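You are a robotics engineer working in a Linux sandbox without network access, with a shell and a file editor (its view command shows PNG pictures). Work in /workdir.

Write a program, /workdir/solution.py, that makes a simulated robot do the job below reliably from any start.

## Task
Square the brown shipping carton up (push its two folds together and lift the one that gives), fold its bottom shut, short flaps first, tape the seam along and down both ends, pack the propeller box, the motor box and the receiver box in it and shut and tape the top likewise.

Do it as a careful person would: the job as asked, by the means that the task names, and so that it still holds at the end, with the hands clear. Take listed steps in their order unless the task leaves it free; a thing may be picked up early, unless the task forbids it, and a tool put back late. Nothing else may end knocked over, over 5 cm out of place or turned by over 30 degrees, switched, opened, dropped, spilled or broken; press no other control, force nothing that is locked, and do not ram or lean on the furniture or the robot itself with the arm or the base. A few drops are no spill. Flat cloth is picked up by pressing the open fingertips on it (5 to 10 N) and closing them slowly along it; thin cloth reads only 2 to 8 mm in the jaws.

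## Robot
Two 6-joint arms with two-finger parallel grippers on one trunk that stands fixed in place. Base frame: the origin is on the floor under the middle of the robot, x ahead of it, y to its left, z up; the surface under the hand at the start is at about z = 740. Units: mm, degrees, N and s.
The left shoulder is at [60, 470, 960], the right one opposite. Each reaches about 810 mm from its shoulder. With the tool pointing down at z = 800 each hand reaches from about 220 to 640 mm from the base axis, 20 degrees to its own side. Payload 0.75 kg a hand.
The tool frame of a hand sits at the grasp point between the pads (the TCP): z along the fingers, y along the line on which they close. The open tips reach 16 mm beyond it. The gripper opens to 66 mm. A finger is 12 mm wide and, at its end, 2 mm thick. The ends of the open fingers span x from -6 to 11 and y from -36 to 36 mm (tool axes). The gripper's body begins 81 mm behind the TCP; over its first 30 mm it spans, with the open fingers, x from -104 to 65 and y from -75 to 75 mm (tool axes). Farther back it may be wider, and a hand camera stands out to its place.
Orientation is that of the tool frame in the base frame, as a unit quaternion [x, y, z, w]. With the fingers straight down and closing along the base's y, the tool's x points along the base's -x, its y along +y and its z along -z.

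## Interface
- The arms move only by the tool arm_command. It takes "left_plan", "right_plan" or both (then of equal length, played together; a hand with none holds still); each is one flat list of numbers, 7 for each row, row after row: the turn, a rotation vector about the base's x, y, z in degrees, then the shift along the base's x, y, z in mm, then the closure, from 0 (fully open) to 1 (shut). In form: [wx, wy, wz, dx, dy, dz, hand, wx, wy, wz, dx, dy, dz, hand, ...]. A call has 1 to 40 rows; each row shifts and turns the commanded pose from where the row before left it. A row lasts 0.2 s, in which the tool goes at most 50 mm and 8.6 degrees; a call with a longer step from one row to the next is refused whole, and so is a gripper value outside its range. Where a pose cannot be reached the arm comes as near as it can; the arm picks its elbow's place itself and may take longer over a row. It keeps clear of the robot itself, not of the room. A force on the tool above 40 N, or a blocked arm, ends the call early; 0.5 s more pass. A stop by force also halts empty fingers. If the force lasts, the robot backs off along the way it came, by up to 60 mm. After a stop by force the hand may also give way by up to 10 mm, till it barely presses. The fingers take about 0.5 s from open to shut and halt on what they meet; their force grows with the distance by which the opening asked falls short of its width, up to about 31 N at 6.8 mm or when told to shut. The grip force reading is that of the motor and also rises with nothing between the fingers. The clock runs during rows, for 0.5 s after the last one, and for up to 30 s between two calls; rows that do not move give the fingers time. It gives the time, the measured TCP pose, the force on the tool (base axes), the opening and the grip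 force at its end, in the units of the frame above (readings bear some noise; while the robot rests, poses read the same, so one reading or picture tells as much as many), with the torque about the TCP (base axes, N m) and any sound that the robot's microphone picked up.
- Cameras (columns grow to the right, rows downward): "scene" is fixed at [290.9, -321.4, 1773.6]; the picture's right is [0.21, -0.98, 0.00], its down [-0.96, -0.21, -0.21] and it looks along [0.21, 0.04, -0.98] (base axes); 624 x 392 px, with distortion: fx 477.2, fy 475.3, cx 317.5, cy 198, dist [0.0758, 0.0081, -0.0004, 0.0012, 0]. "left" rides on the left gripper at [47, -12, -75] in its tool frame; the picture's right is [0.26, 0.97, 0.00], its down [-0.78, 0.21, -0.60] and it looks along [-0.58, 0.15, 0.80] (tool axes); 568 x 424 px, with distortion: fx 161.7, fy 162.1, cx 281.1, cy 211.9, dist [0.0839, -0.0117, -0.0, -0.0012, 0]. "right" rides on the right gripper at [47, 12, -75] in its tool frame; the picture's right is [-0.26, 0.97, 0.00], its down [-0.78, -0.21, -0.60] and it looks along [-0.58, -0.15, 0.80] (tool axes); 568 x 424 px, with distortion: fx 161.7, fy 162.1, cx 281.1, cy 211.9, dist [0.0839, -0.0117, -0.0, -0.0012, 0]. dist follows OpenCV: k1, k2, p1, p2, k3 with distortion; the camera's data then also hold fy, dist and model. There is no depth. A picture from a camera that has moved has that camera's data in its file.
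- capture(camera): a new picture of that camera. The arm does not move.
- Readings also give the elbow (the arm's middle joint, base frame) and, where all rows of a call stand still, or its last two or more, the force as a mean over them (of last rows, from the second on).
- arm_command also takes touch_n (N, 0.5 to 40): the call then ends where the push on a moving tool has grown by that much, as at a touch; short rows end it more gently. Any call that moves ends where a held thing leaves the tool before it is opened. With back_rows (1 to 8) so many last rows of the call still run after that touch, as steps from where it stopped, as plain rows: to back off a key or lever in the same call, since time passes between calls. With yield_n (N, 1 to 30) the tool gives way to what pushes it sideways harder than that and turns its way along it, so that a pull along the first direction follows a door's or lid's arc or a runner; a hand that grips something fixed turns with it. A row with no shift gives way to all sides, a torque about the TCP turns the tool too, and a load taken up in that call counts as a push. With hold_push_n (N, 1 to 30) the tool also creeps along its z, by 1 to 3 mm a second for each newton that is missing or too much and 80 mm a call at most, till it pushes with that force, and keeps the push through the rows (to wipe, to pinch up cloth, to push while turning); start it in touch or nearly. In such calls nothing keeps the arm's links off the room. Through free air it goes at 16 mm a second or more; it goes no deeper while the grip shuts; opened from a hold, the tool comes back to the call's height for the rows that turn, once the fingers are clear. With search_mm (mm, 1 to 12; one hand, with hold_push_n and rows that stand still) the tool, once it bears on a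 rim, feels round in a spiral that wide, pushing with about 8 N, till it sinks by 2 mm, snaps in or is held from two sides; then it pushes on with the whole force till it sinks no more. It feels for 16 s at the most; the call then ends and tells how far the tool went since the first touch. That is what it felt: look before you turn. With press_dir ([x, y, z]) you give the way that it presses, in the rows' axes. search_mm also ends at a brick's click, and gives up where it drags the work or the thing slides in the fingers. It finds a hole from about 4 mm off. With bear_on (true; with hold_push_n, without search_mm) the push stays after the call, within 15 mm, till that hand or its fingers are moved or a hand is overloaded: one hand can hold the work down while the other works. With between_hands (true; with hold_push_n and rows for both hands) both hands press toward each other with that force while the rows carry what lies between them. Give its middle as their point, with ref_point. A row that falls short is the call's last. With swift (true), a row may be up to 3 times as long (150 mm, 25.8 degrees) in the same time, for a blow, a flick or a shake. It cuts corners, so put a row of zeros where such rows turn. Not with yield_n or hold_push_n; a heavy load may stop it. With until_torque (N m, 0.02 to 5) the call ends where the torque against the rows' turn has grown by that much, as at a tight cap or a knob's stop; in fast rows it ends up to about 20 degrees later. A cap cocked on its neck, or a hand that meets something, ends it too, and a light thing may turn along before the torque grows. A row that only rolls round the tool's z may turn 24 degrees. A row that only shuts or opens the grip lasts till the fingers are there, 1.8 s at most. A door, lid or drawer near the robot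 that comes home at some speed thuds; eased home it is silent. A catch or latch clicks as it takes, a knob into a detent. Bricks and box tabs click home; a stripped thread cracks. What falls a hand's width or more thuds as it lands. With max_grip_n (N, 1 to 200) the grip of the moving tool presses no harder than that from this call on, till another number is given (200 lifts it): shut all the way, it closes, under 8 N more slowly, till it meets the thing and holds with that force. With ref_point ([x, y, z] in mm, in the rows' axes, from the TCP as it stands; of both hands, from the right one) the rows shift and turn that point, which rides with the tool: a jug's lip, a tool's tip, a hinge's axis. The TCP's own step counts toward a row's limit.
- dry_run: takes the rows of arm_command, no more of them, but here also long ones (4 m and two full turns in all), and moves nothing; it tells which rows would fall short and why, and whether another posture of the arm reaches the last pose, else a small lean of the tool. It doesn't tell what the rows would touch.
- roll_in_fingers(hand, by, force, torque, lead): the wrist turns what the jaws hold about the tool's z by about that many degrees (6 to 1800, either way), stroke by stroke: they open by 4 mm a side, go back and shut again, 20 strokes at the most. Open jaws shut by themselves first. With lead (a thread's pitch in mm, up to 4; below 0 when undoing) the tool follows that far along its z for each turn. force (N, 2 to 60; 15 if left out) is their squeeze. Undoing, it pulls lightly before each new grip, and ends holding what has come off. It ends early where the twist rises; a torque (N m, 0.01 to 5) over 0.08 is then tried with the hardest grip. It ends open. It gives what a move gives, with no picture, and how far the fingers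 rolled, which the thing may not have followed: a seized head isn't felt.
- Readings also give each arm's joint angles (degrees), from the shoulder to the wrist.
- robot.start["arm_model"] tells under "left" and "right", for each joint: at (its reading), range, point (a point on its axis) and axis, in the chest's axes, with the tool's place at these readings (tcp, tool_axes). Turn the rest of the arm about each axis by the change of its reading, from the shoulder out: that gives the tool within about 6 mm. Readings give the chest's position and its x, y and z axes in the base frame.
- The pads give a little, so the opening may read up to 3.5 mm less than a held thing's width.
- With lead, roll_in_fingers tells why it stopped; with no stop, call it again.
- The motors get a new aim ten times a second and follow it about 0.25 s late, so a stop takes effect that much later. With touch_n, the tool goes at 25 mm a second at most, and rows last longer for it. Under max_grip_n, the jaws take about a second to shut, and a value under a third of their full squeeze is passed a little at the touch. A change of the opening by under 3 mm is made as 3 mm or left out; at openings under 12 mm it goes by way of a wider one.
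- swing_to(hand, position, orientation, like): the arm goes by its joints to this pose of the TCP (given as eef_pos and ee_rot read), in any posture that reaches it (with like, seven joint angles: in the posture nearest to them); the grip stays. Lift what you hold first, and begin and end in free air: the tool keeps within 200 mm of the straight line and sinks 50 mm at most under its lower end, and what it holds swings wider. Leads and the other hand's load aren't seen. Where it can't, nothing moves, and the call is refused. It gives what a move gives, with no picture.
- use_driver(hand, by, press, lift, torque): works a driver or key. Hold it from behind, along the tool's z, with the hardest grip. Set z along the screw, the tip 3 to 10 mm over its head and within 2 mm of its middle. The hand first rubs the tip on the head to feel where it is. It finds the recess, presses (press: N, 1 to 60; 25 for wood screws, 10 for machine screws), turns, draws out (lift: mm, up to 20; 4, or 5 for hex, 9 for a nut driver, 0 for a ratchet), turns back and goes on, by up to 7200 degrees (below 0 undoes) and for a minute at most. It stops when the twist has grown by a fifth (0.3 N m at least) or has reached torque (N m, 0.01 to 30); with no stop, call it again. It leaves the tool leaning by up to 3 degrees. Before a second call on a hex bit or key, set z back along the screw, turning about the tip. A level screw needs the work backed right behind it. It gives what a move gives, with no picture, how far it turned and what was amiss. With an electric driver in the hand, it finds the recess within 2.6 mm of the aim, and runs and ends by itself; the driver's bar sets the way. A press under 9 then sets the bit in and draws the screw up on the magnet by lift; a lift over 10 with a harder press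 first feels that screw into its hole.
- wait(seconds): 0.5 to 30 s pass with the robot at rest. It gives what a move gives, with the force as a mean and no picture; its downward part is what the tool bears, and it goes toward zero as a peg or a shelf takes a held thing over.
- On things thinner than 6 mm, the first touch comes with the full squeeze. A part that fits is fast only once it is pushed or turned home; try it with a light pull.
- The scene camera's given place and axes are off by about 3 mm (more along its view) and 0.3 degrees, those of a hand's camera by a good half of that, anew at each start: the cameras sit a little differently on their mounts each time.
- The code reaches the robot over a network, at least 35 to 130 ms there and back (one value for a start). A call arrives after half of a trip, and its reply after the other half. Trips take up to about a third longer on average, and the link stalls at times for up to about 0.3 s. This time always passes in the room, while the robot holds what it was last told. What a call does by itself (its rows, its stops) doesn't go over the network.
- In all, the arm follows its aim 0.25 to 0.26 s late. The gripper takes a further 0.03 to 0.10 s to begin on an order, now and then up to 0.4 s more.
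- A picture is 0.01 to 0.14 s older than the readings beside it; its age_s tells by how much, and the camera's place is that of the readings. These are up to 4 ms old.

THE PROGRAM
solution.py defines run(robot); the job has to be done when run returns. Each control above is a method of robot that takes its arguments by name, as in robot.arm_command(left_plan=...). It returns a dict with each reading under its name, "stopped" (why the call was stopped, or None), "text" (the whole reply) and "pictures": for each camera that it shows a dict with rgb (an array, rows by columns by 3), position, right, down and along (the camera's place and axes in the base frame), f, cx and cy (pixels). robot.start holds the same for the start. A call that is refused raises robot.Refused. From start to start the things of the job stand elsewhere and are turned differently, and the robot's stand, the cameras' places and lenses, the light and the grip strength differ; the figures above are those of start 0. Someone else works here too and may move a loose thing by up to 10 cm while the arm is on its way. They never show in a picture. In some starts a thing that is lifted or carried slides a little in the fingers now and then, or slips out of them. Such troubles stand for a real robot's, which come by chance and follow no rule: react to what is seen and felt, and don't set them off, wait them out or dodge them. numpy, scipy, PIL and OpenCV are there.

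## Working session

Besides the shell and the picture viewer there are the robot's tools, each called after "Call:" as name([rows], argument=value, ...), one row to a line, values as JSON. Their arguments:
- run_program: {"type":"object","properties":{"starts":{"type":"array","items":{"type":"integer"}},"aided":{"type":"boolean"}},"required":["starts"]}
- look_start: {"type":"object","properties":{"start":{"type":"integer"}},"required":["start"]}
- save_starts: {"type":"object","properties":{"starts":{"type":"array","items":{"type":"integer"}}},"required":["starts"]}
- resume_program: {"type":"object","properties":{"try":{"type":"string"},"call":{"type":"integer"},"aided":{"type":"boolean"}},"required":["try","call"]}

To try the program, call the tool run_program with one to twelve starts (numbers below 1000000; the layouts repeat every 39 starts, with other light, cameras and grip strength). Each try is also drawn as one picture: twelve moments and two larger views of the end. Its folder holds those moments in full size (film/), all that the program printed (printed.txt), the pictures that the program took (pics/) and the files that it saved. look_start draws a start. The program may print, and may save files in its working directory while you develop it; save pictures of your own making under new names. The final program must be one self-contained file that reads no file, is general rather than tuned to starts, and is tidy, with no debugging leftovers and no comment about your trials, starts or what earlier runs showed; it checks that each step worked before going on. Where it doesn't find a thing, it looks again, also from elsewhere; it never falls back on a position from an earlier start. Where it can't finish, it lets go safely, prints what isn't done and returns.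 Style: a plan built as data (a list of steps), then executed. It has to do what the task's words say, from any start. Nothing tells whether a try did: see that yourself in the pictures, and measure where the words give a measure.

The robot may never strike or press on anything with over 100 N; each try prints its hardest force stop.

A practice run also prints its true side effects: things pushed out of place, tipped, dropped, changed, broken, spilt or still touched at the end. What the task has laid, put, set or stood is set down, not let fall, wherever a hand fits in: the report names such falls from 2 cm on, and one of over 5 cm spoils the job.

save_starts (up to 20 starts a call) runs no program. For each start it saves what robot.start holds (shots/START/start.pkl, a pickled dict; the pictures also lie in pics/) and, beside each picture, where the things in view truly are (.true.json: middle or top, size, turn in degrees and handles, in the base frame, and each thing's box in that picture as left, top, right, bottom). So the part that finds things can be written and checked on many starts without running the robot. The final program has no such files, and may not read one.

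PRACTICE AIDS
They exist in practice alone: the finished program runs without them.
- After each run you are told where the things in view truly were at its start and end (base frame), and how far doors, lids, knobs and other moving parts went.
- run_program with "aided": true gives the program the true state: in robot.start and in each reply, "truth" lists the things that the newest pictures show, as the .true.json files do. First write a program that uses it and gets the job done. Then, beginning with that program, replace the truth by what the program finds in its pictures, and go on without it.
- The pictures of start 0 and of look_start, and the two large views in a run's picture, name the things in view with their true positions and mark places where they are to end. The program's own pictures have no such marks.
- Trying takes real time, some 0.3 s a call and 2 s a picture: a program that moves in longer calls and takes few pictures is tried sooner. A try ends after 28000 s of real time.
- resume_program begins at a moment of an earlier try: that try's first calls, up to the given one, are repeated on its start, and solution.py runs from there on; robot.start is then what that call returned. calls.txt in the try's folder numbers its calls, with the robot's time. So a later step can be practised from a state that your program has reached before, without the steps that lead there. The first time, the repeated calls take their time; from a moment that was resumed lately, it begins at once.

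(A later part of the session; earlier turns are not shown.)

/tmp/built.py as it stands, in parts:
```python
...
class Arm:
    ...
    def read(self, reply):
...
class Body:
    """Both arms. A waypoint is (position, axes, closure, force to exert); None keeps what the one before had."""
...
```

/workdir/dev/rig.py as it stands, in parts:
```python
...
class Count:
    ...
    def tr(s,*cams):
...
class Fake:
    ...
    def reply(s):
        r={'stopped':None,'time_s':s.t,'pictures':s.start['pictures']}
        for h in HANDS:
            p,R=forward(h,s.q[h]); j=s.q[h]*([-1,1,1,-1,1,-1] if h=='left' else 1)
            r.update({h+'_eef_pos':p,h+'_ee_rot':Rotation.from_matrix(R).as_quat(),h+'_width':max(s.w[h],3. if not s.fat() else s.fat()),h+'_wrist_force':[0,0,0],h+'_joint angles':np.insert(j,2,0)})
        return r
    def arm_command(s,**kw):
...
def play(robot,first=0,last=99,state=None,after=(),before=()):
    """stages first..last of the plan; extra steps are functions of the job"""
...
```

```bash
cd /workdir; sed -n '/^#### 6/,/^#### 7/p' runs/085_start16/log.txt | cut -c1-200 | head -70; sed -n '/^#### 10/,$p' runs/085_start16/log.txt | cut -c1-200 | head -100
```

```text
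#### 6 fold the bottom's short flaps
== square_up
== slide short flaps
[151 248s]  R p[453 -38 1030] e[-6 4 -3] r[0 1 0] F[-8 -6 -2] w66
    glimpse [ 1.4 -1.8  0.6 -0.6] 0.81
[153 250s]  R p[447 -30 994] e[-2 1 -1] r[0 0 0] F[2 0 4] w66
[154 251s]  R p[448 -31 991] e[-1 1 -3] r[0 0 0] F[-4 -1 0] w2
[155 253s]  R p[460 -18 994] e[2 0 -1] r[0 0 0] F[-9 -8 -1] w2
[156 254s]  R p[459 -17 995] e[1 1 0] r[0 0 0] F[-6 -6 0] w46
[157 255s]  R p[471 -27 1025] e[2 0 -8] r[0 1 0] F[2 2 -6] w46
[158 258s]  R p[240 -440 1051] e[0 0 1] r[0 -1 0] F[3 0 2] w46
   carton [ 379.2   58.5 -130.8   86.5    0.3    0.6  -20.3    1. ] 0.9
== fold_short
[160 262s]  L p[482 173 1031] e[0 -1 -8] r[1 1 0] F[-17 9 -6] w66
[161 265s]  R p[280 -53 1038] e[-5 2 -5] r[0 0 0] F[-3 -8 -3] w66
    glimpse [ 1.7  1.7 -0.  -2.3] 0.86
[163 267s]  L p[484 174 996] e[2 1 -6] r[0 1 0] F[20 -10 3] w66 R p[287 -56 1003] e[2 -1 -2] r[0 0 0] F[0 0 4] w66
[164 268s]  L p[483 173 1000] e[1 0 -3] r[0 0 0] F[15 -7 1] w66 R p[286 -55 1004] e[1 0 -1] r[-1 0 0] F[0 0 -4] w66
[165 269s]  L p[482 172 1002] e[0 -1 0] r[0 0 0] F[20 -9 4] w66
[166 270s]  L p[473 163 1007] e[0 1 1] r[0 0 0] F[18 -9 3] w66 R p[295 -44 1009] e[0 0 0] r[0 0 0] F[-5 -9 -2] w66
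[167 271s]  L p[458 145 1005] e[-2 -3 -1] r[0 0 -1] F[19 -9 4] w66 R p[308 -30 1008] e[1 0 -1] r[0 0 0] F[-6 -9 -3] w66
[168 272s]  L p[444 128 998] e[-4 -5 -2] r[0 0 -1] F[18 -9 4] w66 R p[321 -16 1000] e[2 -1 -3] r[0 0 0] F[-5 -10 -4] w66
fold the bottom's short flaps: a hand does not bear on its flap
[169 274s]  L p[445 128 998] e[1 0 0] r[0 0 0] F[10 -6 1] w66
[170 276s]  L p[449 138 1076] e[-2 1 5] r[0 0 0] F[-16 9 -9] w66
[171 277s]  R p[324 -15 1001] e[2 1 1] r[0 0 0] F[-6 -10 -3] w66
[172 279s]  R p[316 -24 1075] e[1 0 2] r[0 0 0] F[-2 -1 -4] w66
[173 282s]  L p[242 439 1061] e[2 -1 11] r[-1 -1 0] F[3 -2 4] w66
[174 286s]  R p[237 -440 1054] e[-3 0 4] r[1 -1 1] F[4 1 3] w66
== short_flaps_down
   carton [398.4  37.6 -87.4  56.9   1.3  -3.5 -22.1   3.1] 0.83
== square_up
[176 294s] [('left hand out of reach', "row 28 (row 28: the arm would meet the robot's body; short by 10.0 mm and 3.0 degrees)")] L p[279 249 889] e[-9 -2 5] r[-1 -1 -3] F[3 0 4] w20
[177 295s]  L p[287 250 885] e[-2 -2 1] r[0 0 -1] F[-4 3 3] w20
[178 299s]  R p[508 -179 875] e[0 -3 -9] r[0 0 1] F[-13 -4 3] w20
[179 300s]  R p[507 -175 876] e[-1 1 -8] r[0 1 0] F[7 1 -5] w20
[180 301s]  R p[509 -174 882] e[1 2 -2] r[0 0 0] F[10 3 -6] w20
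    glimpse [-0.1  0.1 -0.   0. ] 0.83
[182 303s]  L p[306 219 883] e[-1 -1 -1] r[0 0 -1] F[-5 4 2] w20 R p[488 -144 886] e[-1 0 2] r[0 0 0] F[16 4 -4] w20
[183 308s]  L p[379 149 881] e[4 0 -2] r[0 0 0] F[-4 7 3] w42 R p[370 -39 891] e[0 2 7] r[1 -1 0] F[-7 -9 2] w42
    truth [285.0, 80.0, 876.0] -152.0 90 BBF=-23 BW=45 LW=135 RW=135
[185 310s]  L p[385 223 884] e[2 -4 1] r[-1 0 0] F[-7 1 2] w48 R p[364 -118 887] e[3 1 3] r[1 0 0] F[7 4 -6] w48
[186 311s]  L p[383 258 886] e[2 -4 2] r[-2 0 0] F[8 -1 -7] w48 R p[364 -154 886] e[0 0 2] r[1 -1 0] F[7 4 -6] w48
   pushed [ 372.    48.8 -131.8   93.9   -0.8    0.5  -22.2    2.4]
[188 316s]  L p[240 430 1057] e[0 -10 7] r[0 1 -1] F[2 -1 -2] w48
[189 321s]  R p[236 -441 1055] e[-4 -1 5] r[0 -2 -1] F[3 2 3] w48
== slide short flaps
== fold_short
[190 324s]  L p[480 165 1044] e[3 3 5] r[-3 2 -2] F[-17 7 -6] w66
[191 327s]  R p[276 -63 1035] e[0 0 -8] r[-1 0 0] F[-4 -8 -2] w66
    glimpse [-0.  -0.  -0.1 -0. ] 0.87
[193 329s]  L p[480 163 1007] e[3 1 5] r[0 0 -2] F[21 -10 4] w66 R p[277 -62 1005] e[1 1 -1] r[0 0 0] F[0 0 3] w66
[194 330s]  L p[480 163 1008] e[3 1 5] r[0 0 -2] F[20 -10 4] w66
[195 331s]  L p[478 161 1009] e[1 -1 7] r[0 1 -2] F[18 -10 4] w66
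[196 332s]  L p[469 150 1011] e[1 -1 5] r[1 0 -2] F[20 -12 4] w66 R p[286 -52 1009] e[0 1 0] r[0 0 0] F[-4 -8 -2] w66
[197 333s]  L p[461 141 1009] e[6 4 3] r[0 0 -1] F[20 -8 5] w66 R p[297 -38 1007] e[-1 0 -1] r[0 0 0] F[-6 -11 -3] w66
[198 334s]  L p[449 127 1002] e[7 4 2] r[0 0 -1] F[20 -7 4] w66 R p[309 -24 1000] e[-1 1 -3] r[0 0 0] F[-8 -11 -2] w66
[199 336s]  L p[438 116 993] e[6 5 3] r[0 0 -1] F[20 -8 5] w66 R p[320 -12 989] e[-1 1 -3] r[0 0 0] F[-8 -11 0] w66
[200 337s]  L p[426 106 975] e[3 5 6] r[0 0 -1] F[14 -7 5] w66 R p[330 -2 970] e[0 1 -2] r[0 0 0] F[-5 -9 3] w66
[201 344s]  L p[442 122 903] e[4 4 11] r[0 0 -1] F[0 -3 4] w66 R p[313 -17 890] e[-2 3 -2] r[0 0 0] F[-4 -6 1] w66
    truth [308.0, 108.0, 876.0] -131.0 90 BBF=-23 LBF=153 RBF=160 BW=92 LW=88 RW=88
[203 347s]  L p[422 99 1033] e[2 0 9] r[0 0 -2] F[-13 9 -7] w66 R p[333 1 1023] e[1 2 -4] r[0 0 0] F[0 1 -6] w66
== short_flaps_down
[204 351s]  L p[232 440 1059] e[-8 0 9] r[3 -1 -1] F[4 -1 5] w66
[205 355s]  R p[239 -437 1054] e[-1 3 4] r[1 -1 0] F[3 0 2] w66
   carton [ 374.2   49.5 -130.1   88.    -2.2   90.3  -21.1   89.1] 0.78
#### 7 shut and tape the bottom
#### 10 pack the receiver box
== slide packing
== pack receiver box
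[343 607s]  L p[655 353 841] e[0 8 9] r[1 2 -1] F[-15 3 0] w66
[344 608s]  L p[652 346 840] e[-2 0 8] r[0 2 0] F[21 -5 -2] w66
[345 610s]  L p[653 346 842] e[-1 1 10] r[0 1 0] F[18 -4 -2] w66
      cand [626.4 346.4  -1.7] 1.0 0.77 0.94
      cand [626.4 346.4  -1.7] 1.0 0.77 0.94
   box receiver box [626.4 346.4  -1.7] [[623.0, 343.0, 755.0], 178.0]
[347 611s]  L p[657 346 809] e[0 0 17] r[0 1 0] F[2 -1 4] w66
[348 613s]  L p[657 348 799] e[-1 2 7] r[1 2 0] F[5 -1 2] w66
[349 614s]  L p[655 347 795] e[-3 2 3] r[1 2 0] F[21 -4 -4] w66
[350 616s]  L p[656 345 776] e[-1 -1 14] r[0 1 1] F[3 -1 3] w66
pack the receiver box: the fingers came down on the receiver box
[351 617s]  L p[649 347 777] e[-7 2 0] r[0 2 0] F[-14 3 2] w66
[352 619s]  L p[647 345 853] e[-4 0 2] r[0 2 0] F[7 0 -4] w66
[353 620s]  R p[235 -439 1052] e[-1 0 1] r[0 0 0] F[4 2 0] w66
[354 622s]  R p[230 -438 1125] e[-1 1 -1] r[0 0 0] F[-2 -2 -7] w66
[355 626s]  L p[235 430 1058] e[-5 -10 8] r[0 1 -1] F[5 -1 3] w66
[356 628s]  R p[239 -438 1053] e[-1 2 3] r[0 -1 0] F[3 1 4] w66
== packed receiver box
   carton [ 399.1    5.4 -179.7   92.3  -29.8   -1.1  -32.7    1.3] 0.87
    inside 0.0 0.0
[359 631s] [('left hand out of reach', 'row 14 (row 14: the arm is stretched; short by 12.0 mm and 1.0 degrees)')] L p[348 47 1012] e[8 7 12] r[-1 2 -2] F[5 -6 3] w66
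    inside 0.0 0.0
== slide packing
== pack receiver box
[361 632s] [('left hand out of reach', 'row 1 (row 1: the arm is stretched; short by 37.0 mm and 5.0 degrees)')] L p[357 52 1012] e[-301 -294 180] r[-1 36 -2] F[8 -10 0] w66
[365 657s]  L p[567 275 897] e[-91 -71 65] r[1 9 -1] F[-1 1 4] w66
[367 667s]  L p[573 272 880] e[-85 -73 48] r[1 9 -2] F[-5 1 2] w66
      cand [625.1 347.2  -1.1] 0.78 0.81 0.87
      cand [625.1 347.2  -1.1] 0.78 0.81 0.87
      cand [625.1 347.2  -1.1] 0.78 0.81 0.87
   box receiver box [625.1 347.2  -1.1] [[623.0, 343.0, 755.0], 178.0]
[369 669s]  L p[574 277 881] e[-82 -69 49] r[1 9 -1] F[-4 1 3] w66
[370 678s]  L p[574 272 881] e[-82 -74 49] r[1 9 -2] F[-2 0 2] w66
[372 687s]  L p[573 272 880] e[-83 -75 48] r[1 9 -2] F[1 -1 3] w66
      cand [625.1 346.9  -1.3] 0.78 0.81 0.88
      cand [625.1 346.8  -1.4] 0.78 0.81 0.88
      cand [625.1 346.8  -1.4] 0.78 0.81 0.88
   box receiver box [625.1 346.9  -1.3] [[623.0, 343.0, 755.0], 178.0]
[374 689s]  L p[573 273 879] e[-83 -73 47] r[1 9 -1] F[4 -1 3] w66
[376 698s]  L p[573 272 880] e[-83 -74 48] r[1 9 -1] F[-6 3 2] w66
[378 708s]  L p[574 272 880] e[-82 -75 48] r[1 9 -1] F[2 -1 4] w66
      cand [625.4 347.1  -1.1] 0.78 0.81 0.88
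      cand [625.4 347.1  -1.1] 0.78 0.81 0.88
      cand [625.4 347.1  -1.1] 0.78 0.81 0.88
   box receiver box [625.4 347.1  -1.1] [[623.0, 343.0, 755.0], 178.0]
[380 709s]  L p[575 275 880] e[-81 -71 48] r[1 9 -1] F[5 -2 2] w66
[381 718s]  L p[574 275 881] e[-82 -72 49] r[1 9 -2] F[-1 0 3] w66
[382 727s]  L p[573 274 878] e[-83 -72 46] r[1 10 -2] F[-10 4 2] w66
      cand [625.7 347.4  -1.1] 0.8 0.84 0.9
      cand [625.7 347.4  -1.1] 0.8 0.84 0.9
      cand [625.7 347.4  -1.1] 0.8 0.84 0.9
   box receiver box [625.7 347.4  -1.1] [[623.0, 343.0, 755.0], 178.0]
[384 728s]  L p[575 275 879] e[-81 -72 47] r[1 9 -1] F[4 -1 3] w66
[385 737s]  L p[575 274 877] e[-81 -73 45] r[1 9 -2] F[3 -3 2] w66
[386 746s]  L p[574 274 876] e[-83 -72 44] r[1 10 -2] F[-10 4 0] w66
      cand [625.6 347.3  -1.2] 0.8 0.81 0.89
      cand [625.6 347.3  -1.2] 0.8 0.81 0.89
      cand [625.6 347.3  -1.2] 0.8 0.81 0.89
   box receiver box [625.6 347.3  -1.2] [[623.0, 343.0, 755.0], 178.0]
[388 747s]  L p[575 275 877] e[-82 -72 45] r[1 9 -1] F[0 0 2] w66
[389 756s]  L p[575 274 877] e[-82 -73 45] r[1 10 -2] F[-10 4 0] w66
[390 764s]  L p[577 273 878] e[-80 -74 46] r[1 9 -2] F[-1 0 3] w66
[391 767s]  L p[578 274 839] e[-78 -72 47] r[1 9 -2] F[2 -1 3] w66
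[392 775s]  L p[576 274 836] e[-81 -73 44] r[1 9 -2] F[-2 1 3] w66
[393 784s]  L p[573 275 834] e[-84 -72 42] r[1 10 -2] F[-13 5 1] w66
[394 787s]  L p[573 275 803] e[-84 -72 41] r[1 10 -2] F[-9 4 3] w66
[395 796s]  L p[572 275 805] e[-84 -71 43] r[1 10 -2] F[-10 3 3] w66
[396 804s]  L p[572 275 807] e[-84 -72 45] r[1 9 -2] F[-1 1 3] w66
pack the receiver box: the fingers came down on the receiver box
[397 805s]  L p[539 246 811] e[-33 -28 4] r[1 4 -1] F[13 -7 -5] w66
[398 808s]  L p[492 200 921] e[-78 -74 39] r[1 10 -2] F[0 0 -5] w66
[399 809s]  R p[238 -438 1051] e[0 1 0] r[0 0 0] F[4 0 3] w66
[400 811s]  R p[236 -438 1124] e[2 0 -1] r[0 1 0] F[-3 0 -6] w66
[401 815s]  L p[158 358 1108] e[-82 -82 58] r[0 9 -1] F[4 -3 4] w66
[403 824s]  L p[144 359 1092] e[-96 -81 42] r[1 12 -1] F[2 -4 6] w66
[405 835s]  L p[143 359 1095] e[-97 -81 45] r[0 11 -1] F[2 -3 6] w66
[406 836s]  R p[242 -440 1051] e[2 0 1] r[0 0 0] F[4 1 4] w66
== packed receiver box
[407 837s]  L p[144 361 1095] e[-96 -79 45] r[0 11 -1] F[2 -3 6] w66
[409 847s]  L p[144 359 1093] e[-96 -81 43] r[0 11 -1] F[2 -4 4] w66
[411 858s]  L p[142 360 1092] e[-98 -80 42] r[0 11 -1] F[2 -3 5] w66
[412 859s]  L p[142 361 1093] e[-98 -79 43] r[1 11 -2] F[2 -2 6] w66
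[414 869s]  L p[143 359 1093] e[-97 -81 43] r[1 11 -2] F[2 -2 6] w66
[416 879s]  L p[143 358 1093] e[-97 -82 43] r[0 11 -2] F[2 -3 5] w66
   carton [ 396.2   -0.2 -180.4   92.2  -26.8   -1.4  -32.6    1.3] 0.87
[418 881s]  L p[142 360 1097] e[-98 -80 47] r[0 10 -1] F[2 -3 4] w66
[420 891s]  L p[143 359 1095] e[-97 -81 45] r[0 11 -1] F[0 -3 5] w66
[422 901s]  L p[142 359 1094] e[-98 -81 44] r[0 11 -2] F[1 -3 5] w66
    inside 0.0 0.0
[424 904s] [('left hand out of reach', 'row 9 (row 9: joint 5 at its end (1 is at the shoulder); short by 18.0 mm and 1.0 degrees)')] L p[199 44 1143] e[-141 4 143] r[-2 3 0] F[-8 14 -10] w66
[426 911s]  L p[244 49 1089] e[-96 9 89] r[-1 3 0] F[5 -9 4] w66
[428 914s]  L p[191 44 1148] e[-149 4 148] r[-3 4 0] F[7 -14 8] w66
    inside 0.0 0.0
== slide packing
== pack receiver box
[430 915s] [('left hand out of reach', 'row 1 (row 1: joint 5 at its end (1 is at the shoulder); short by 25.0 mm and 1.0 degrees)')] L p[177 43 1163] e[-479 -303 331] r[-3 38 0] F[0 2 -5] w66
[436 954s]  L p[543 309 900] e[-113 -38 68] r[0 9 -2] F[-9 2 0] w66
```

```bash
cd /workdir; ls runs/085_start16/*.pkl; cat dev/sol_dev.py; cat > solution.py <<'E'
import sys; sys.path.insert(0,'/workdir/dev')
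from rig import *
import job as J
def hook(job):
    old=Body.log
    def log2(self,reply,plans):
        old(self,reply,plans)
        if any('reach' in k for k in reply): print(reply['text'])
        self.robot.tr('scene','left','right')
    Body.log=log2
def run(robot):
    play(robot,6,6,state='085_start16/5_150.pkl',before=[hook])
E
ls runs/085_start16/5_*
```

```text
runs/085_start16/0_18.pkl
runs/085_start16/1_31.pkl
runs/085_start16/2_31.pkl
runs/085_start16/3_91.pkl
runs/085_start16/4_136.pkl
runs/085_start16/5_150.pkl
runs/085_start16/6_206.pkl
runs/085_start16/7_314.pkl
runs/085_start16/8_330.pkl
runs/085_start16/9_342.pkl
import sys; sys.path.insert(0,'/workdir/dev')
from rig import *
def run(robot): play(robot)
runs/085_start16/5_150.pkl
```

Call:
resume_program(try="085_start16", call=150, aided=true)

```text
start 16: the program ran to its end; ended at 366 s after 213 calls; force stops 0; side effects: none; picture: runs/086_start16/film.png
truly, at the start (base frame, mm): brown shipping carton middle [445.0, -147.0, 742.0], turned -95.0 degrees; propeller box middle [420.0, 72.0, 757.0], turned 91.0 degrees; brown shipping carton inside top [401.0, -143.0, 828.0], turned -95.0 degrees; motor box middle [560.0, 254.0, 760.0], turned 120.0 degrees; receiver box middle [617.0, 50.0, 755.0], turned 80.0 degrees; brown shipping carton left bottom flap middle [359.0, -104.0, 749.0], turned to 0.0 degrees (shut 90.0, open 0.0); brown shipping carton front bottom flap middle [352.0, -139.0, 742.0], turned to 0.0 degrees (shut 90.0, open 0.0); brown shipping carton left wall middle [448.0, -112.0, 749.0], turned to 2.0 degrees (shut 90.0, open 0.0); brown shipping carton back bottom flap middle [338.0, -308.0, 752.0], turned to 0.0 degrees (shut 90.0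, open 0.0); brown shipping carton back wall middle [431.0, -316.0, 752.0], turned to 178.0 degrees (shut 90.0, open 0.0); brown shipping carton left top flap middle [538.0, -119.0, 749.0], turned to 0.0 degrees (shut 90.0, open 0.0); brown shipping carton front top flap middle [539.0, -155.0, 742.0], turned to 0.0 degrees (shut 90.0, open 0.0); brown shipping carton back top flap middle [525.0, -324.0, 752.0], turned to 0.0 degrees (shut 90.0, open 0.0)
truly, at the end (base frame, mm): brown shipping carton middle [516.0, 154.0, 876.0], turned -176.0 degrees; propeller box middle [383.0, 289.0, 757.0], turned 179.0 degrees; brown shipping carton inside top [523.0, 67.0, 921.0], turned -176.0 degrees; motor box middle [512.0, 286.0, 760.0], turned 180.0 degrees; receiver box middle [623.0, 343.0, 755.0], turned 178.0 degrees; brown shipping carton right bottom flap middle [366.0, 63.0, 966.0], turned to 1.3 degrees (shut 90.0, open 0.0); brown shipping carton front bottom flap middle [516.0, 155.0, 970.0], turned to -1.3 degrees (shut 90.0, open 0.0); red tape gun middle [520.0, -571.0, 769.0], turned 15.0 degrees
truly, parts that move: brown shipping carton left bottom flap turns from 90 (shut) to 0 (open) degrees: 0 at the start, -0.4 to 10.9 on the way, 1.3 at the end; brown shipping carton front bottom flap turns from 90 (shut) to 0 (open) degrees: 0 at the start, -7.4 to 0.2 on the way, -1.3 at the end; brown shipping carton left wall turns from 90 (shut) to 0 (open) degrees: 2 at the start, 2 to 135 on the way, 65.1 at the end; brown shipping carton back bottom flap turns from 90 (shut) to 0 (open) degrees: 0 at the start, -57 to 0 on the way, -27.4 at the end; brown shipping carton back wall turns from 90 (shut) to 0 (open) degrees: 178 at the start, 45 to 178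 on the way, 114.9 at the end; brown shipping carton left top flap turns from 90 (shut) to 0 (open) degrees: 0 at the start, -1.3 to 0 on the way, -1.1 at the end; brown shipping carton front top flap turns from 90 (shut) to 0 (open) degrees: 0 at the start, 0 to 1.3 on the way, 0.6 at the end; brown shipping carton back top flap turns from 90 (shut) to 0 (open) degrees: 0 at the start, -1.5 to 2.5 on the way, 0.4 at the end
```

```bash
cd /workdir; cut -c1-200 runs/086_start16/log.txt | head -80; ls runs/086_start16/pics | head -70 | tr '\n' ' '
```

```text
#### 6 fold the bottom's short flaps
== square_up
== slide short flaps
[151 248s]  R p[453 -38 1030] e[-6 4 -3] r[0 1 0] F[-7 -7 -2] w66
    truth [313.0, 112.0, 876.0] -139.0 90 BBF=-21 BW=89 LW=91
    glimpse [ 1.4 -1.8  0.6 -0.5] 0.82
[156 250s]  R p[449 -31 994] e[-1 1 -1] r[0 0 0] F[1 1 5] w66
    truth [313.0, 112.0, 876.0] -139.0 90 BBF=-21 BW=89 LW=91
[160 251s]  R p[449 -31 991] e[0 1 -4] r[0 0 0] F[9 7 0] w2
    truth [312.0, 114.0, 877.0] -139.0 90 BBF=-21 BW=90 LW=90
[164 253s]  R p[459 -18 994] e[1 0 -1] r[0 0 0] F[-10 -8 -2] w2
    truth [314.0, 116.0, 876.0] -132.0 89 BBF=-21 BW=93 LW=87
[168 254s]  R p[460 -18 995] e[1 0 0] r[0 0 0] F[-8 -8 -2] w46
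    truth [316.0, 116.0, 876.0] -131.0 90 BBF=-21 BW=94 LW=86
[172 256s]  R p[471 -26 1028] e[2 1 -4] r[0 0 0] F[-1 0 -5] w46
    truth [316.0, 116.0, 876.0] -131.0 90 BBF=-21 BW=94 LW=86
[176 259s]  R p[241 -440 1050] e[1 0 0] r[1 -1 0] F[3 1 2] w46
    truth [316.0, 116.0, 876.0] -131.0 90 LW=86 RW=86
   carton [ 379.3   56.9 -131.    86.9    0.3    0.7  -20.6    0.9] 0.9
== fold_short
[181 263s]  L p[482 170 1032] e[0 -1 -8] r[0 0 0] F[-17 8 -6] w66
    truth [316.0, 116.0, 876.0] -131.0 90 BBF=-21 BW=94 LW=86 RW=86
[185 267s]  R p[279 -54 1039] e[-6 3 -4] r[0 0 0] F[-2 -8 -3] w66
    truth [316.0, 116.0, 876.0] -131.0 90 BBF=-21 BW=94 LW=86 RW=86
    glimpse [ 2.   1.6 -0.  -2.1] 0.84
[190 268s]  L p[484 171 996] e[2 0 -7] r[1 1 0] F[21 -11 2] w66 R p[287 -57 1003] e[2 0 -2] r[0 0 0] F[1 1 4] w66
    truth [316.0, 116.0, 876.0] -131.0 90 BBF=-21 BW=94 LW=86 RW=86
[194 269s]  L p[484 172 1002] e[1 1 -1] r[0 0 0] F[19 -10 4] w66 R p[284 -58 1002] e[-1 -2 -4] r[-1 1 0] F[0 2 -3] w66
    truth [316.0, 116.0, 876.0] -131.0 90 BBF=-21 BW=94 LW=86 RW=86
[198 270s]  R p[286 -56 1006] e[2 0 1] r[0 0 0] F[1 2 -4] w66
    truth [316.0, 116.0, 876.0] -131.0 90 BBF=-21 BW=94 LW=86 RW=86
[202 272s]  L p[473 161 1007] e[0 1 1] r[0 0 0] F[15 -8 3] w66 R p[294 -47 1010] e[0 -1 1] r[0 0 0] F[-5 -8 -3] w66
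    truth [315.0, 116.0, 876.0] -131.0 90 BBF=-21 BW=94 LW=86 RW=86
[206 273s]  L p[465 151 1005] e[4 5 -1] r[0 0 0] F[20 -7 5] w66 R p[305 -32 1008] e[-2 0 -1] r[0 0 0] F[-6 -12 -2] w66
    truth [314.0, 113.0, 876.0] -127.0 90 BBF=-21 LBF=11 RBF=13 BW=94 LW=86 RW=86
[210 274s]  L p[444 126 998] e[-4 -6 -2] r[0 0 -1] F[17 -9 4] w66 R p[321 -19 1001] e[3 -1 -3] r[0 1 0] F[-5 -9 -3] w66
    truth [326.0, 89.0, 876.0] -83.0 90 BBF=-28 LBF=3 RBF=4 BW=135 LW=45 RW=45
fold the bottom's short flaps: a hand does not bear on its flap
[214 276s]  L p[444 127 998] e[0 0 0] r[0 0 0] F[16 -10 3] w66
    truth [327.0, 86.0, 877.0] -82.0 90 BBF=-28 LBF=2 RBF=3 BW=135 LW=45 RW=45
[218 278s]  L p[450 136 1075] e[-1 2 4] r[0 -1 0] F[-16 10 -8] w66
    truth [327.0, 84.0, 877.0] -81.0 90 BBF=-28 RBF=2 BW=135 LW=45 RW=45
[222 280s]  R p[324 -17 1002] e[2 1 1] r[0 0 0] F[-6 -9 -3] w66
    truth [327.0, 84.0, 877.0] -81.0 90 BBF=-28 RBF=2 BW=135 LW=45 RW=45
[226 282s]  R p[317 -25 1073] e[2 1 -1] r[0 0 0] F[0 1 -5] w66
    truth [319.0, 66.0, 876.0] -82.0 90 BBF=-28 BW=124 LW=56 RW=56
[230 286s]  L p[240 440 1059] e[0 0 9] r[-1 -1 0] F[3 -1 4] w66
    truth [319.0, 66.0, 876.0] -82.0 90 BBF=-28 BW=124 LW=56 RW=56
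[234 290s]  R p[238 -440 1054] e[-2 0 4] r[1 -1 1] F[4 2 3] w66
    truth [319.0, 66.0, 876.0] -82.0 90 LW=56 RW=56
== short_flaps_down
   carton [399.3  31.8 -81.3  55.5  -1.1  -1.3 -23.9  34.1] 0.67
== square_up
[239 297s] [('left hand out of reach', "row 28 (row 28: the arm would meet the robot's body; short by 7.0 mm and 2.0 degrees)")] L p[258 227 903] e[-11 -8 19] r[-1 -4 -7] F[3 -1 3] w20
time_s: 297.1
left_eef_pos: [254.9, 228.0, 899.4]
left_ee_rot: [0.727, -0.401, 0.481, 0.281]
left_wrist_force: [3.0, -0.6, 3.1]
left_ft_torque: [-0.22, -0.09, -0.14]
left_width: 20.0
left_finger_force: 0.1
left_joint angles: [39.6, -2.8, 0.0, 166.3, 156.9, 52.4, 8.3]
left_elbow: [95.0, 441.0, 1262.9]
left hand out of reach, approached as far as the arm can: row 28 (row 28: the arm would meet the robot's body; short by 7.0 mm and 2.0 degrees)
right_eef_pos: [227.6, -439.8, 1051.4]
right_ee_rot: [0.015, 0.997, 0.014, 0.072]
right_wrist_force: [3.3, 1.0, 2.3]
right_ft_torque: [0.04, -0.14, 0.06]
right_width: 66.0
right_finger_force: 0.1
right_joint angles: [10.1, -42.3, 0.0, 127.1, 0.1, 86.8, 11.8]
right_elbow: [-95.9, -498.1, 1222.0]
left joints allow a turn about the tool's z of: [180.0, 0.0]
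chest position: [-0.1, -0.0, 960.1]
chest axes: [[1.0, 0.0, 0.0], [0.0, 1.0, 0.0], [0.0, 0.0, 1.0]]
    truth [319.0, 66.0, 876.0] -82.0 90 BBF=-28 BW=124 LW=56 RW=56
[243 299s]  L p[255 223 896] e[-14 -12 12] r[0 -3 -7] F[-2 5 -3] w20
    truth [319.0, 66.0, 876.0] -82.0 90 BBF=-28 BW=124 LW=56 RW=56
[247 302s] [('left hand out of reach', "row 7 (row 7: the arm would meet the robot's body; short by 3.0 mm and 1.0 degrees)")] L p[250 220 898] e[-19 -15 14] r[0 -4 -10] F[0 0 5] w20
time_s: 301.6
181_scene.json 181_scene.png 183_scene.json 183_scene.png 184_left.json 184_left.png 185_right.json 185_right.png 186_scene.json 186_scene.png 188_scene.json 188_scene.png 189_left.json 189_left.png 190_right.json 190_right.png 192_scene.json 192_scene.png 193_left.json 193_left.png 194_right.json 194_right.png 196_scene.json 196_scene.png 197_left.json 197_left.png 198_right.json 198_right.png 200_scene.json 200_scene.png 201_left.json 201_left.png 202_right.json 202_right.png 204_scene.json 204_scene.png 205_left.json 205_left.png 206_right.json 206_right.png 208_scene.json 208_scene.png 209_left.json 209_left.png 210_right.json 210_right.png 211_scene.json 211_scene.png 213_scene.json 213_scene.png 214_left.json 214_left.png 215_right.json 215_right.png 217_scene.json 217_scene.png 218_left.json 218_left.png 219_right.json 219_right.png 220_scene.json 220_scene.png 222_scene.json 222_scene.png 223_left.json 223_left.png 224_right.json 224_right.png 226_scene.json 226_scene.png 
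```

```bash
cd /workdir; cat dev/crop.py; P=runs/086_start16/pics; ls $P | grep png | sed -n 14,26p | tr '\n' ' '; python3 - <<'E'
import cv2,numpy as np
P='/workdir/runs/086_start16/pics/'
import glob
sc=sorted(glob.glob(P+'*_scene.png')); print([s[-13:] for s in sc[:14]])
rows=[]
for n in (200,204,208,211):
    try:
        a=cv2.imread(P+f'{n}_scene.png')[40:340,100:450]; a=cv2.resize(a,None,fx=1.3,fy=1.3)
        rows.append(a)
    except Exception as e: print(n,e)
cv2.imwrite('/workdir/v/m.png',np.vstack([np.hstack(rows[:2]),np.hstack(rows[2:4])]))
E
```

```text
import sys,cv2,numpy as np
# crop.py out cols size  file:x,y,r ...
out,cols,S=sys.argv[1],int(sys.argv[2]),int(sys.argv[3]); ims=[]
for a in sys.argv[4:]:
    f,c=a.split(':'); x,y,r=map(int,c.split(',')); im=cv2.imread(f)
    k=S/(2*r); M=np.array([[k,0,-(x-r)*k],[0,k,-(y-r)*k]]); c=cv2.warpAffine(im,M,(S,S),flags=cv2.INTER_CUBIC)
    st=10 if r<=60 else 20 if r<=120 else 50
    for t in range((x-r)//st*st+st,x+r,st): cv2.putText(c,str(t),(int((t-x+r)*k)-10,S-8),0,0.35,(255,0,255),1); cv2.line(c,(int((t-x+r)*k),S-6),(int((t-x+r)*k),S),(255,0,255))
    for t in range((y-r)//st*st+st,y+r,st): cv2.putText(c,str(t),(8,int((t-y+r)*k)+4),0,0.35,(255,0,255),1); cv2.line(c,(0,int((t-y+r)*k)),(6,int((t-y+r)*k)),(255,0,255))
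    cv2.putText(c,f.split('/')[-1][:-4],(40,16),0,0.55,(0,255,255),2); ims.append(c)
while len(ims)%cols: ims.append(ims[0]*0)
cv2.imwrite(out,np.vstack([np.hstack(ims[i:i+cols]) for i in range(0,len(ims),cols)]))
198_right.png 200_scene.png 201_left.png 202_right.png 204_scene.png 205_left.png 206_right.png 208_scene.png 209_left.png 210_right.png 211_scene.png 213_scene.png 214_left.png ['181_scene.png', '183_scene.png', '186_scene.png', '188_scene.png', '192_scene.png', '196_scene.png', '200_scene.png', '204_scene.png', '208_scene.png', '211_scene.png', '213_scene.png', '217_scene.png', '220_scene.png', '222_scene.png']
```

View /workdir/v/m.png

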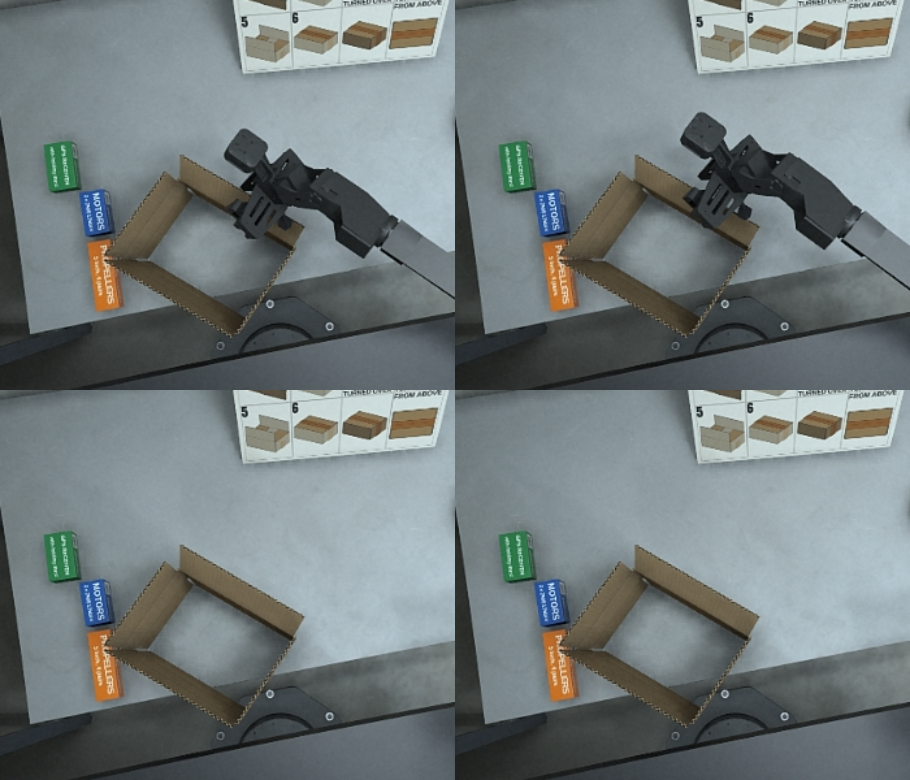

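```bash
cd /workdir; python3 - <<'E'
import cv2,numpy as np,glob
P='/workdir/runs/086_start16/pics/'
sc=sorted(glob.glob(P+'*_scene.png')); print([s[-13:-10] for s in sc[10:24]])
rows=[]
for s in sc[15:19]:
    a=cv2.imread(s)[60:360,100:450]; a=cv2.resize(a,None,fx=1.5,fy=1.5); cv2.putText(a,s[-13:-10],(5,20),0,0.7,(0,255,255),2); rows.append(a)
cv2.imwrite('/workdir/v/m.png',np.vstack([np.hstack(rows[:2]),np.hstack(rows[2:4])]))
E
```

```text
['213', '217', '220', '222', '226', '230', '234', '238', '242', '246', '250', '254', '258', '262']
```

View /workdir/v/m.png

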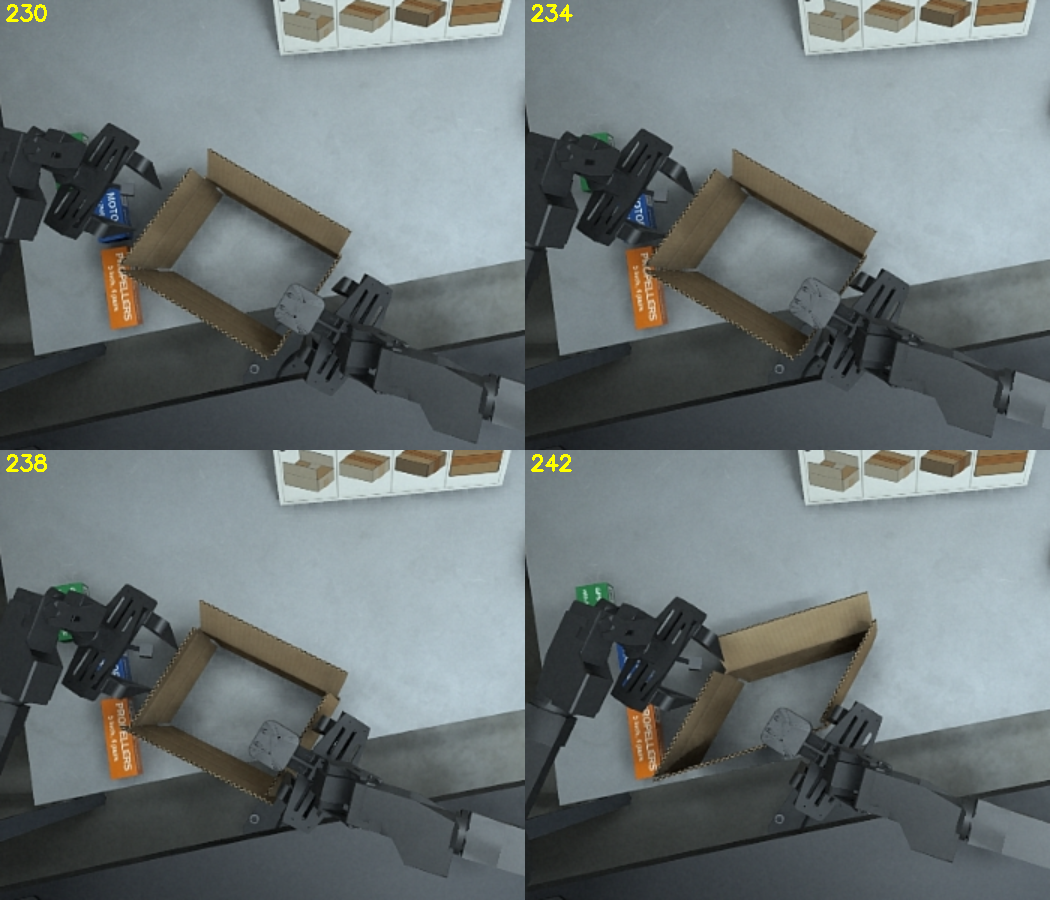

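```bash
cd /workdir; python3 - <<'E'
import re,glob
for f in sorted(glob.glob('runs/08[0-5]_*/log.txt')):
    t=open(f).read()
    if '#### 6' not in t: continue
    s5=t[t.index('#### 5'):t.index('#### 6')] if '#### 5' in t else ''
    s=t[t.index('#### 6'):]; s=s[:s.index('#### 7')] if '#### 7' in s else s
    def ang(x): return [float(m.split()[3]) for m in re.findall(r'(?:carton|pushed) \[([^\]]*)\]',x)]
    pre=s[:s.index('== fold_short')] if '== fold_short' in s else s
    post=s[s.index('== fold_short'):] if '== fold_short' in s else ''
    print(f[5:-8],ang(s5),'slid' if '] R p' in pre or ' R p' in pre else '    ',ang(pre),'->',ang(post),re.findall(r'LW=(\d+)',post))
E
```

```text
081_start12 [89.8] slid [87.8, 87.4, 87.5] -> [] []
081_start14 [89.4] slid [87.9, 88.5, 87.7] -> [] []
081_start23 [88.7] slid [88.0, 87.8, 88.1] -> [] []
081_start3 [88.9] slid [88.2, 88.0, 88.4] -> [] []
081_start31 [86.9] slid [87.8, 88.1, 88.0] -> [] []
081_start9 [88.6] slid [87.8, 88.0, 87.8] -> [] []
082_start0 [90.8, 90.9]      [] -> [88.8] ['89']
082_start19 [91.2, 91.2]      [] -> [89.4] ['89']
082_start27 [91.9, 91.9]      [] -> [87.6] ['88']
082_start34 [92.1, 92.2]      [] -> [89.1] ['89']
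082_start5 [90.3, 90.4]      [] -> [88.4] ['89']
082_start7 [91.6, 91.6]      [] -> [88.0] []
083_start0 [91.0, 91.1]      [] -> [89.7] ['90']
083_start1 [92.8, 92.9]      [] -> [88.2] ['89']
083_start2 [91.4, 91.3]      [] -> [89.0] ['89']
083_start22 [90.6, 90.6]      [] -> [57.1, 57.0, 56.9] ['35']
083_start36 [91.0, 91.1]      [] -> [89.6] ['90']
083_start38 [92.2, 92.2]      [] -> [89.0] ['88']
083_start4 [91.7, 91.6]      [] -> [88.6] ['88']
083_start6 [91.5, 91.5]      [] -> [89.8] ['89']
083_start7 [91.5, 91.5]      [] -> [87.6] []
083_start8 [91.1, 91.1]      [] -> [88.4] ['89']
084_start22 []      [] -> [86.9] ['91', '89', '88', '88', '88', '88']
085_start10 [91.3, 91.4]      [] -> [89.3] ['89']
085_start11 [91.2, 91.2]      [] -> [89.1] ['89']
085_start13 [92.5, 92.5]      [] -> [89.2] ['89']
085_start15 [91.8, 91.8]      [] -> [89.2] ['89']
085_start16 [91.4, 91.5] slid [86.5] -> [56.9, 93.9, 88.0] ['135', '88']
085_start17 [90.4, 90.5]      [] -> [88.4] []
085_start18 [91.0, 91.1]      [] -> [89.0] ['88']
085_start4 [91.4, 91.3]      [] -> [88.1] ['88']
085_start6 [92.1, 92.2]      [] -> [88.7] ['88']
```

```bash
cd /workdir; sed -n '80,400p' runs/086_start16/log.txt | grep -v '^left_\|^right_\|^chest\|^time_s\|truth' | cut -c1-230 | head -50
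```

```text
left hand out of reach, approached as far as the arm can: row 7 (row 7: the arm would meet the robot's body; short by 3.0 mm and 1.0 degrees)
left joints allow a turn about the tool's z of: [180.0, 0.0]
[251 305s]  R p[532 -171 882] e[3 1 -1] r[0 -1 0] F[2 0 3] w20
    glimpse [-0.3  0.3 -0.   0.2] 0.62
[256 307s]  L p[271 192 896] e[-20 -14 12] r[0 -4 -10] F[-4 5 3] w20 R p[505 -143 871] e[-2 -1 -13] r[0 1 0] F[20 6 -6] w20
[260 310s]  L p[276 188 901] e[-16 -18 17] r[-1 -5 -9] F[1 1 0] w20 R p[506 -142 880] e[-1 0 -3] r[0 1 0] F[10 4 -5] w20
[264 313s]  L p[267 193 895] e[-24 -12 12] r[0 -4 -10] F[0 0 4] w20 R p[507 -142 885] e[0 0 1] r[0 0 0] F[-3 0 -4] w20
[268 319s]  L p[355 126 897] e[-20 -23 14] r[-3 -4 -10] F[-7 6 3] w41 R p[363 -42 884] e[-6 -1 0] r[0 0 1] F[6 3 -5] w41
[273 322s]  L p[368 206 899] e[-15 -22 16] r[-5 -4 -9] F[-7 1 3] w48 R p[356 -124 883] e[-5 -5 -1] r[0 0 0] F[7 3 -6] w48
[277 323s]  L p[366 240 901] e[-15 -23 17] r[-5 -3 -9] F[7 -2 -6] w48 R p[358 -158 884] e[-6 -4 1] r[0 0 0] F[7 4 -5] w48
   pushed [ 481.3   68.  -110.6  115.4  -17.4   22.2  -22.1   54. ]
[282 328s]  L p[227 423 1071] e[-13 -17 21] r[6 6 -4] F[2 0 -2] w48
[286 333s]  R p[240 -441 1051] e[0 -1 1] r[0 -1 0] F[3 1 2] w48
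== slide short flaps
fold the bottom's short flaps: the right hand cannot reach [ 607.   60. 1031.]
[290 334s]  L p[213 412 1096] e[-15 -11 24] r[5 3 -6] F[-3 2 -6] w66
[294 337s]  L p[210 407 1171] e[-15 -15 24] r[6 5 -7] F[-3 2 -7] w66
[298 338s]  R p[238 -444 1051] e[-2 -2 0] r[0 0 0] F[3 2 4] w66
[302 341s]  R p[235 -442 1124] e[0 0 -1] r[0 0 0] F[-2 -1 -6] w66
[306 342s]  L p[223 424 1077] e[-17 -16 27] r[7 4 -7] F[3 -1 4] w66
[310 343s]  R p[240 -440 1051] e[0 0 1] r[0 -1 0] F[3 0 3] w66
== short_flaps_down
   carton [ 480.8   67.9 -110.5  115.4  -17.4   22.3  -22.6   53.9] 0.57
== square_up
== slide short flaps
fold the bottom's short flaps: the right hand cannot reach [ 607.   60. 1031.]
[315 346s]  L p[206 411 1093] e[-17 -12 17] r[5 3 -5] F[-2 3 -6] w66
[319 348s]  L p[205 407 1175] e[-15 -14 24] r[6 5 -7] F[-3 2 -8] w66
[323 350s]  R p[239 -440 1049] e[-1 1 -1] r[0 0 0] F[2 -1 2] w66
[327 352s]  R p[235 -440 1124] e[0 0 0] r[0 0 0] F[-2 0 -6] w66
[331 353s]  L p[222 424 1079] e[-18 -16 29] r[7 4 -6] F[4 -2 4] w66
[335 355s]  R p[237 -437 1052] e[-3 3 2] r[0 0 0] F[3 2 4] w66
== short_flaps_down
   carton [ 481.4   68.  -110.5  115.4  -17.8   22.1  -22.2   54. ] 0.61
== square_up
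== slide short flaps
fold the bottom's short flaps: the right hand cannot reach [ 607.   61. 1031.]
FAILED fold the bottom's short flaps
[340 357s]  L p[205 411 1099] e[-17 -14 20] r[5 3 -6] F[-3 3 -6] w66
[344 360s]  L p[203 409 1178] e[-16 -13 25] r[7 4 -7] F[-1 2 -8] w66
[348 361s]  R p[235 -437 1050] e[-1 1 0] r[0 0 0] F[4 -1 4] w66
[352 364s]  R p[232 -439 1123] e[1 -1 -1] r[0 1 0] F[-3 0 -6] w66
[356 365s]  L p[222 425 1079] e[-18 -15 29] r[7 4 -6] F[4 -3 4] w66
[360 366s]  R p[240 -442 1049] e[0 -2 -1] r[0 0 0] F[4 0 4] w66
```

```bash
cd /workdir; cat > solution.py <<'E'
import re, numpy as np
def run(robot):
    def show(r,tag):
        print(tag, r['time_s'], r['left_eef_pos'], r['right_eef_pos'], r['stopped'], [(k,v) for k,v in r.items() if 'reach' in k])
        for k,v in r.items():
            if 'reach' in k: return int(re.search(r'row (\d+)',v).group(1))
    show(robot.start,'start')
    show(robot.arm_command(right_plan=[0,0,0,0,0,45,0]*2+[0,0,0,0,0,-45,0]+[0,0,0,-20,0,0,0],left_plan=[0,0,0,0,40,0,0]*4),'pre')
    for step in (45,37):
        K=show(robot.arm_command(right_plan=[0,0,0,step,0,0,0]*15,left_plan=[0,0,0,0,10,0,0]*15),'out')
        show(robot.arm_command(right_plan=[0]*7,left_plan=[0]*7),'zero')
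        show(robot.arm_command(right_plan=[0,0,0,-step,0,0,0]*K,left_plan=[0,0,0,0,-10,0,0]*K),'back')
    K=show(robot.arm_command(right_plan=[0,0,0,-30,0,-30,0]*9,left_plan=[0,0,0,0,10,0,0]*9),'in')
    show(robot.arm_command(right_plan=[0]*7,left_plan=[0]*7),'zero')
    K=K or 9
    show(robot.arm_command(right_plan=[0,0,0,30,0,30,0]*K,left_plan=[0,0,0,0,-10,0,0]*K),'back')
E
```

```text
(no output)
```

Call:
run_program(starts=[0], aided=true)

```text
start 0: the program ran to its end; ended at 17 s after 10 calls; force stops 0; side effects: none; picture: runs/087_start0/film.png
truly, at the start (base frame, mm): brown shipping carton middle [500.0, -244.0, 742.0], turned -83.0 degrees; propeller box middle [535.0, 101.0, 757.0], turned -159.0 degrees; brown shipping carton inside top [455.0, -250.0, 828.0], turned -83.0 degrees; motor box middle [435.0, -39.0, 760.0], turned 26.0 degrees; receiver box middle [573.0, -38.0, 755.0], turned 43.0 degrees; brown shipping carton front bottom flap middle [407.0, -256.0, 742.0], turned to 0.0 degrees (shut 90.0, open 0.0); brown shipping carton left bottom flap middle [406.0, -221.0, 749.0], turned to 0.0 degrees (shut 90.0, open 0.0); brown shipping carton back bottom flap middle [428.0, -425.0, 752.0], turned to 0.0 degrees (shut 90.0, open 0.0); brown shipping carton left wall middle [495.0, -210.0, 749.0], turned to 2.0 degrees (shut 90.0, open 0.0); brown shipping carton back wall middle [521.0, -413.0, 752.0], turned to 178.0 degrees (shut 90.0, open 0.0); brown shipping carton left top flap middle [584.0, -198.0, 749.0], turned to 0.0 degrees (shut 90.0, open 0.0); brown shipping carton front top flap middle [593.0, -232.0, 742.0], turned to 0.0 degrees (shut 90.0, open 0.0); brown shipping carton back top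 flap middle [614.0, -401.0, 752.0], turned to 0.0 degrees (shut 90.0, open 0.0)
truly, at the end (base frame, mm): brown shipping carton middle [500.0, -244.0, 742.0], turned -83.0 degrees; propeller box middle [535.0, 101.0, 757.0], turned -159.0 degrees; brown shipping carton inside top [455.0, -250.0, 828.0], turned -83.0 degrees; motor box middle [435.0, -39.0, 760.0], turned 26.0 degrees; receiver box middle [573.0, -38.0, 755.0], turned 43.0 degrees; brown shipping carton front bottom flap middle [407.0, -256.0, 742.0], turned to 0.0 degrees (shut 90.0, open 0.0); brown shipping carton left bottom flap middle [406.0, -221.0, 749.0], turned to 0.0 degrees (shut 90.0, open 0.0); brown shipping carton back bottom flap middle [428.0, -425.0, 752.0], turned to 0.0 degrees (shut 90.0, open 0.0)
truly, parts that move: brown shipping carton front bottom flap turns from 90 (shut) to 0 (open) degrees: 0 at the start, 0 to 0 on the way, 0 at the end; brown shipping carton left bottom flap turns from 90 (shut) to 0 (open) degrees: 0 at the start, 0 to 0 on the way, 0 at the end; brown shipping carton back bottom flap turns from 90 (shut) to 0 (open) degrees: 0 at the start, 0 to 0 on the way, 0 at the end; brown shipping carton left wall turns from 90 (shut) to 0 (open) degrees: 2 at the start, 2 to 2 on the way, 2 at the end; brown shipping carton back wall turns from 90 (shut) to 0 (open) degrees: 178 at the start, 178 to 178 on the way, 178 at the end; brown shipping carton left top flap turns from 90 (shut) to 0 (open) degrees: 0 at the start, 0 to 0 on the way, 0 at the end; brown shipping carton front top flap turns from 90 (shut) to 0 (open) degrees: 0 at the start, 0 to 0 on the way, 0 at the end; brown shipping carton back top flap turns from 90 (shut) to 0 (open)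 degrees: 0 at the start, 0 to 0 on the way, 0 at the end
start 0.0 [345.7, 69.5, 1027.6] [325.5, -315.3, 1063.6] None []
pre 1.4 [345.6, 226.9, 1030.1] [306.9, -314.6, 1107.5] None []
out 3.4 [345.9, 286.8, 1030.8] [533.8, -312.3, 1106.4] None [('right hand out of reach, approached as far as the arm can', 'row 6 (row 6: joint 5 at its end (1 is at the shoulder); short by 48.0 mm and 0.0 degrees)')]
zero 4.2 [345.7, 286.9, 1030.7] [534.1, -312.0, 1107.1] None []
back 6.3 [344.3, 231.6, 1030.6] [261.9, -313.1, 1108.9] None []
out 8.6 [346.5, 307.9, 1029.6] [536.8, -312.2, 1102.8] None [('right hand out of reach, approached as far as the arm can', 'row 8 (row 8: joint 5 at its end (1 is at the shoulder); short by 24.0 mm and 0.0 degrees)')]
zero 9.4 [346.5, 308.0, 1029.6] [536.9, -312.0, 1104.7] None []
back 11.8 [342.9, 232.5, 1031.5] [238.0, -312.2, 1106.9] None []
in 14.1 [346.2, 316.4, 1031.1] [-21.7, -314.1, 855.0] None [('right hand out of reach, approached as far as the arm can', "row 9 (row 9: the arm would meet the robot's body; short by 18.0 mm and 0.0 degrees)")]
zero 14.9 [346.0, 316.5, 1031.0] [-21.7, -314.1, 854.8] None []
back 17.3 [344.6, 232.9, 1030.6] [245.0, -313.2, 1119.9] None []
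```

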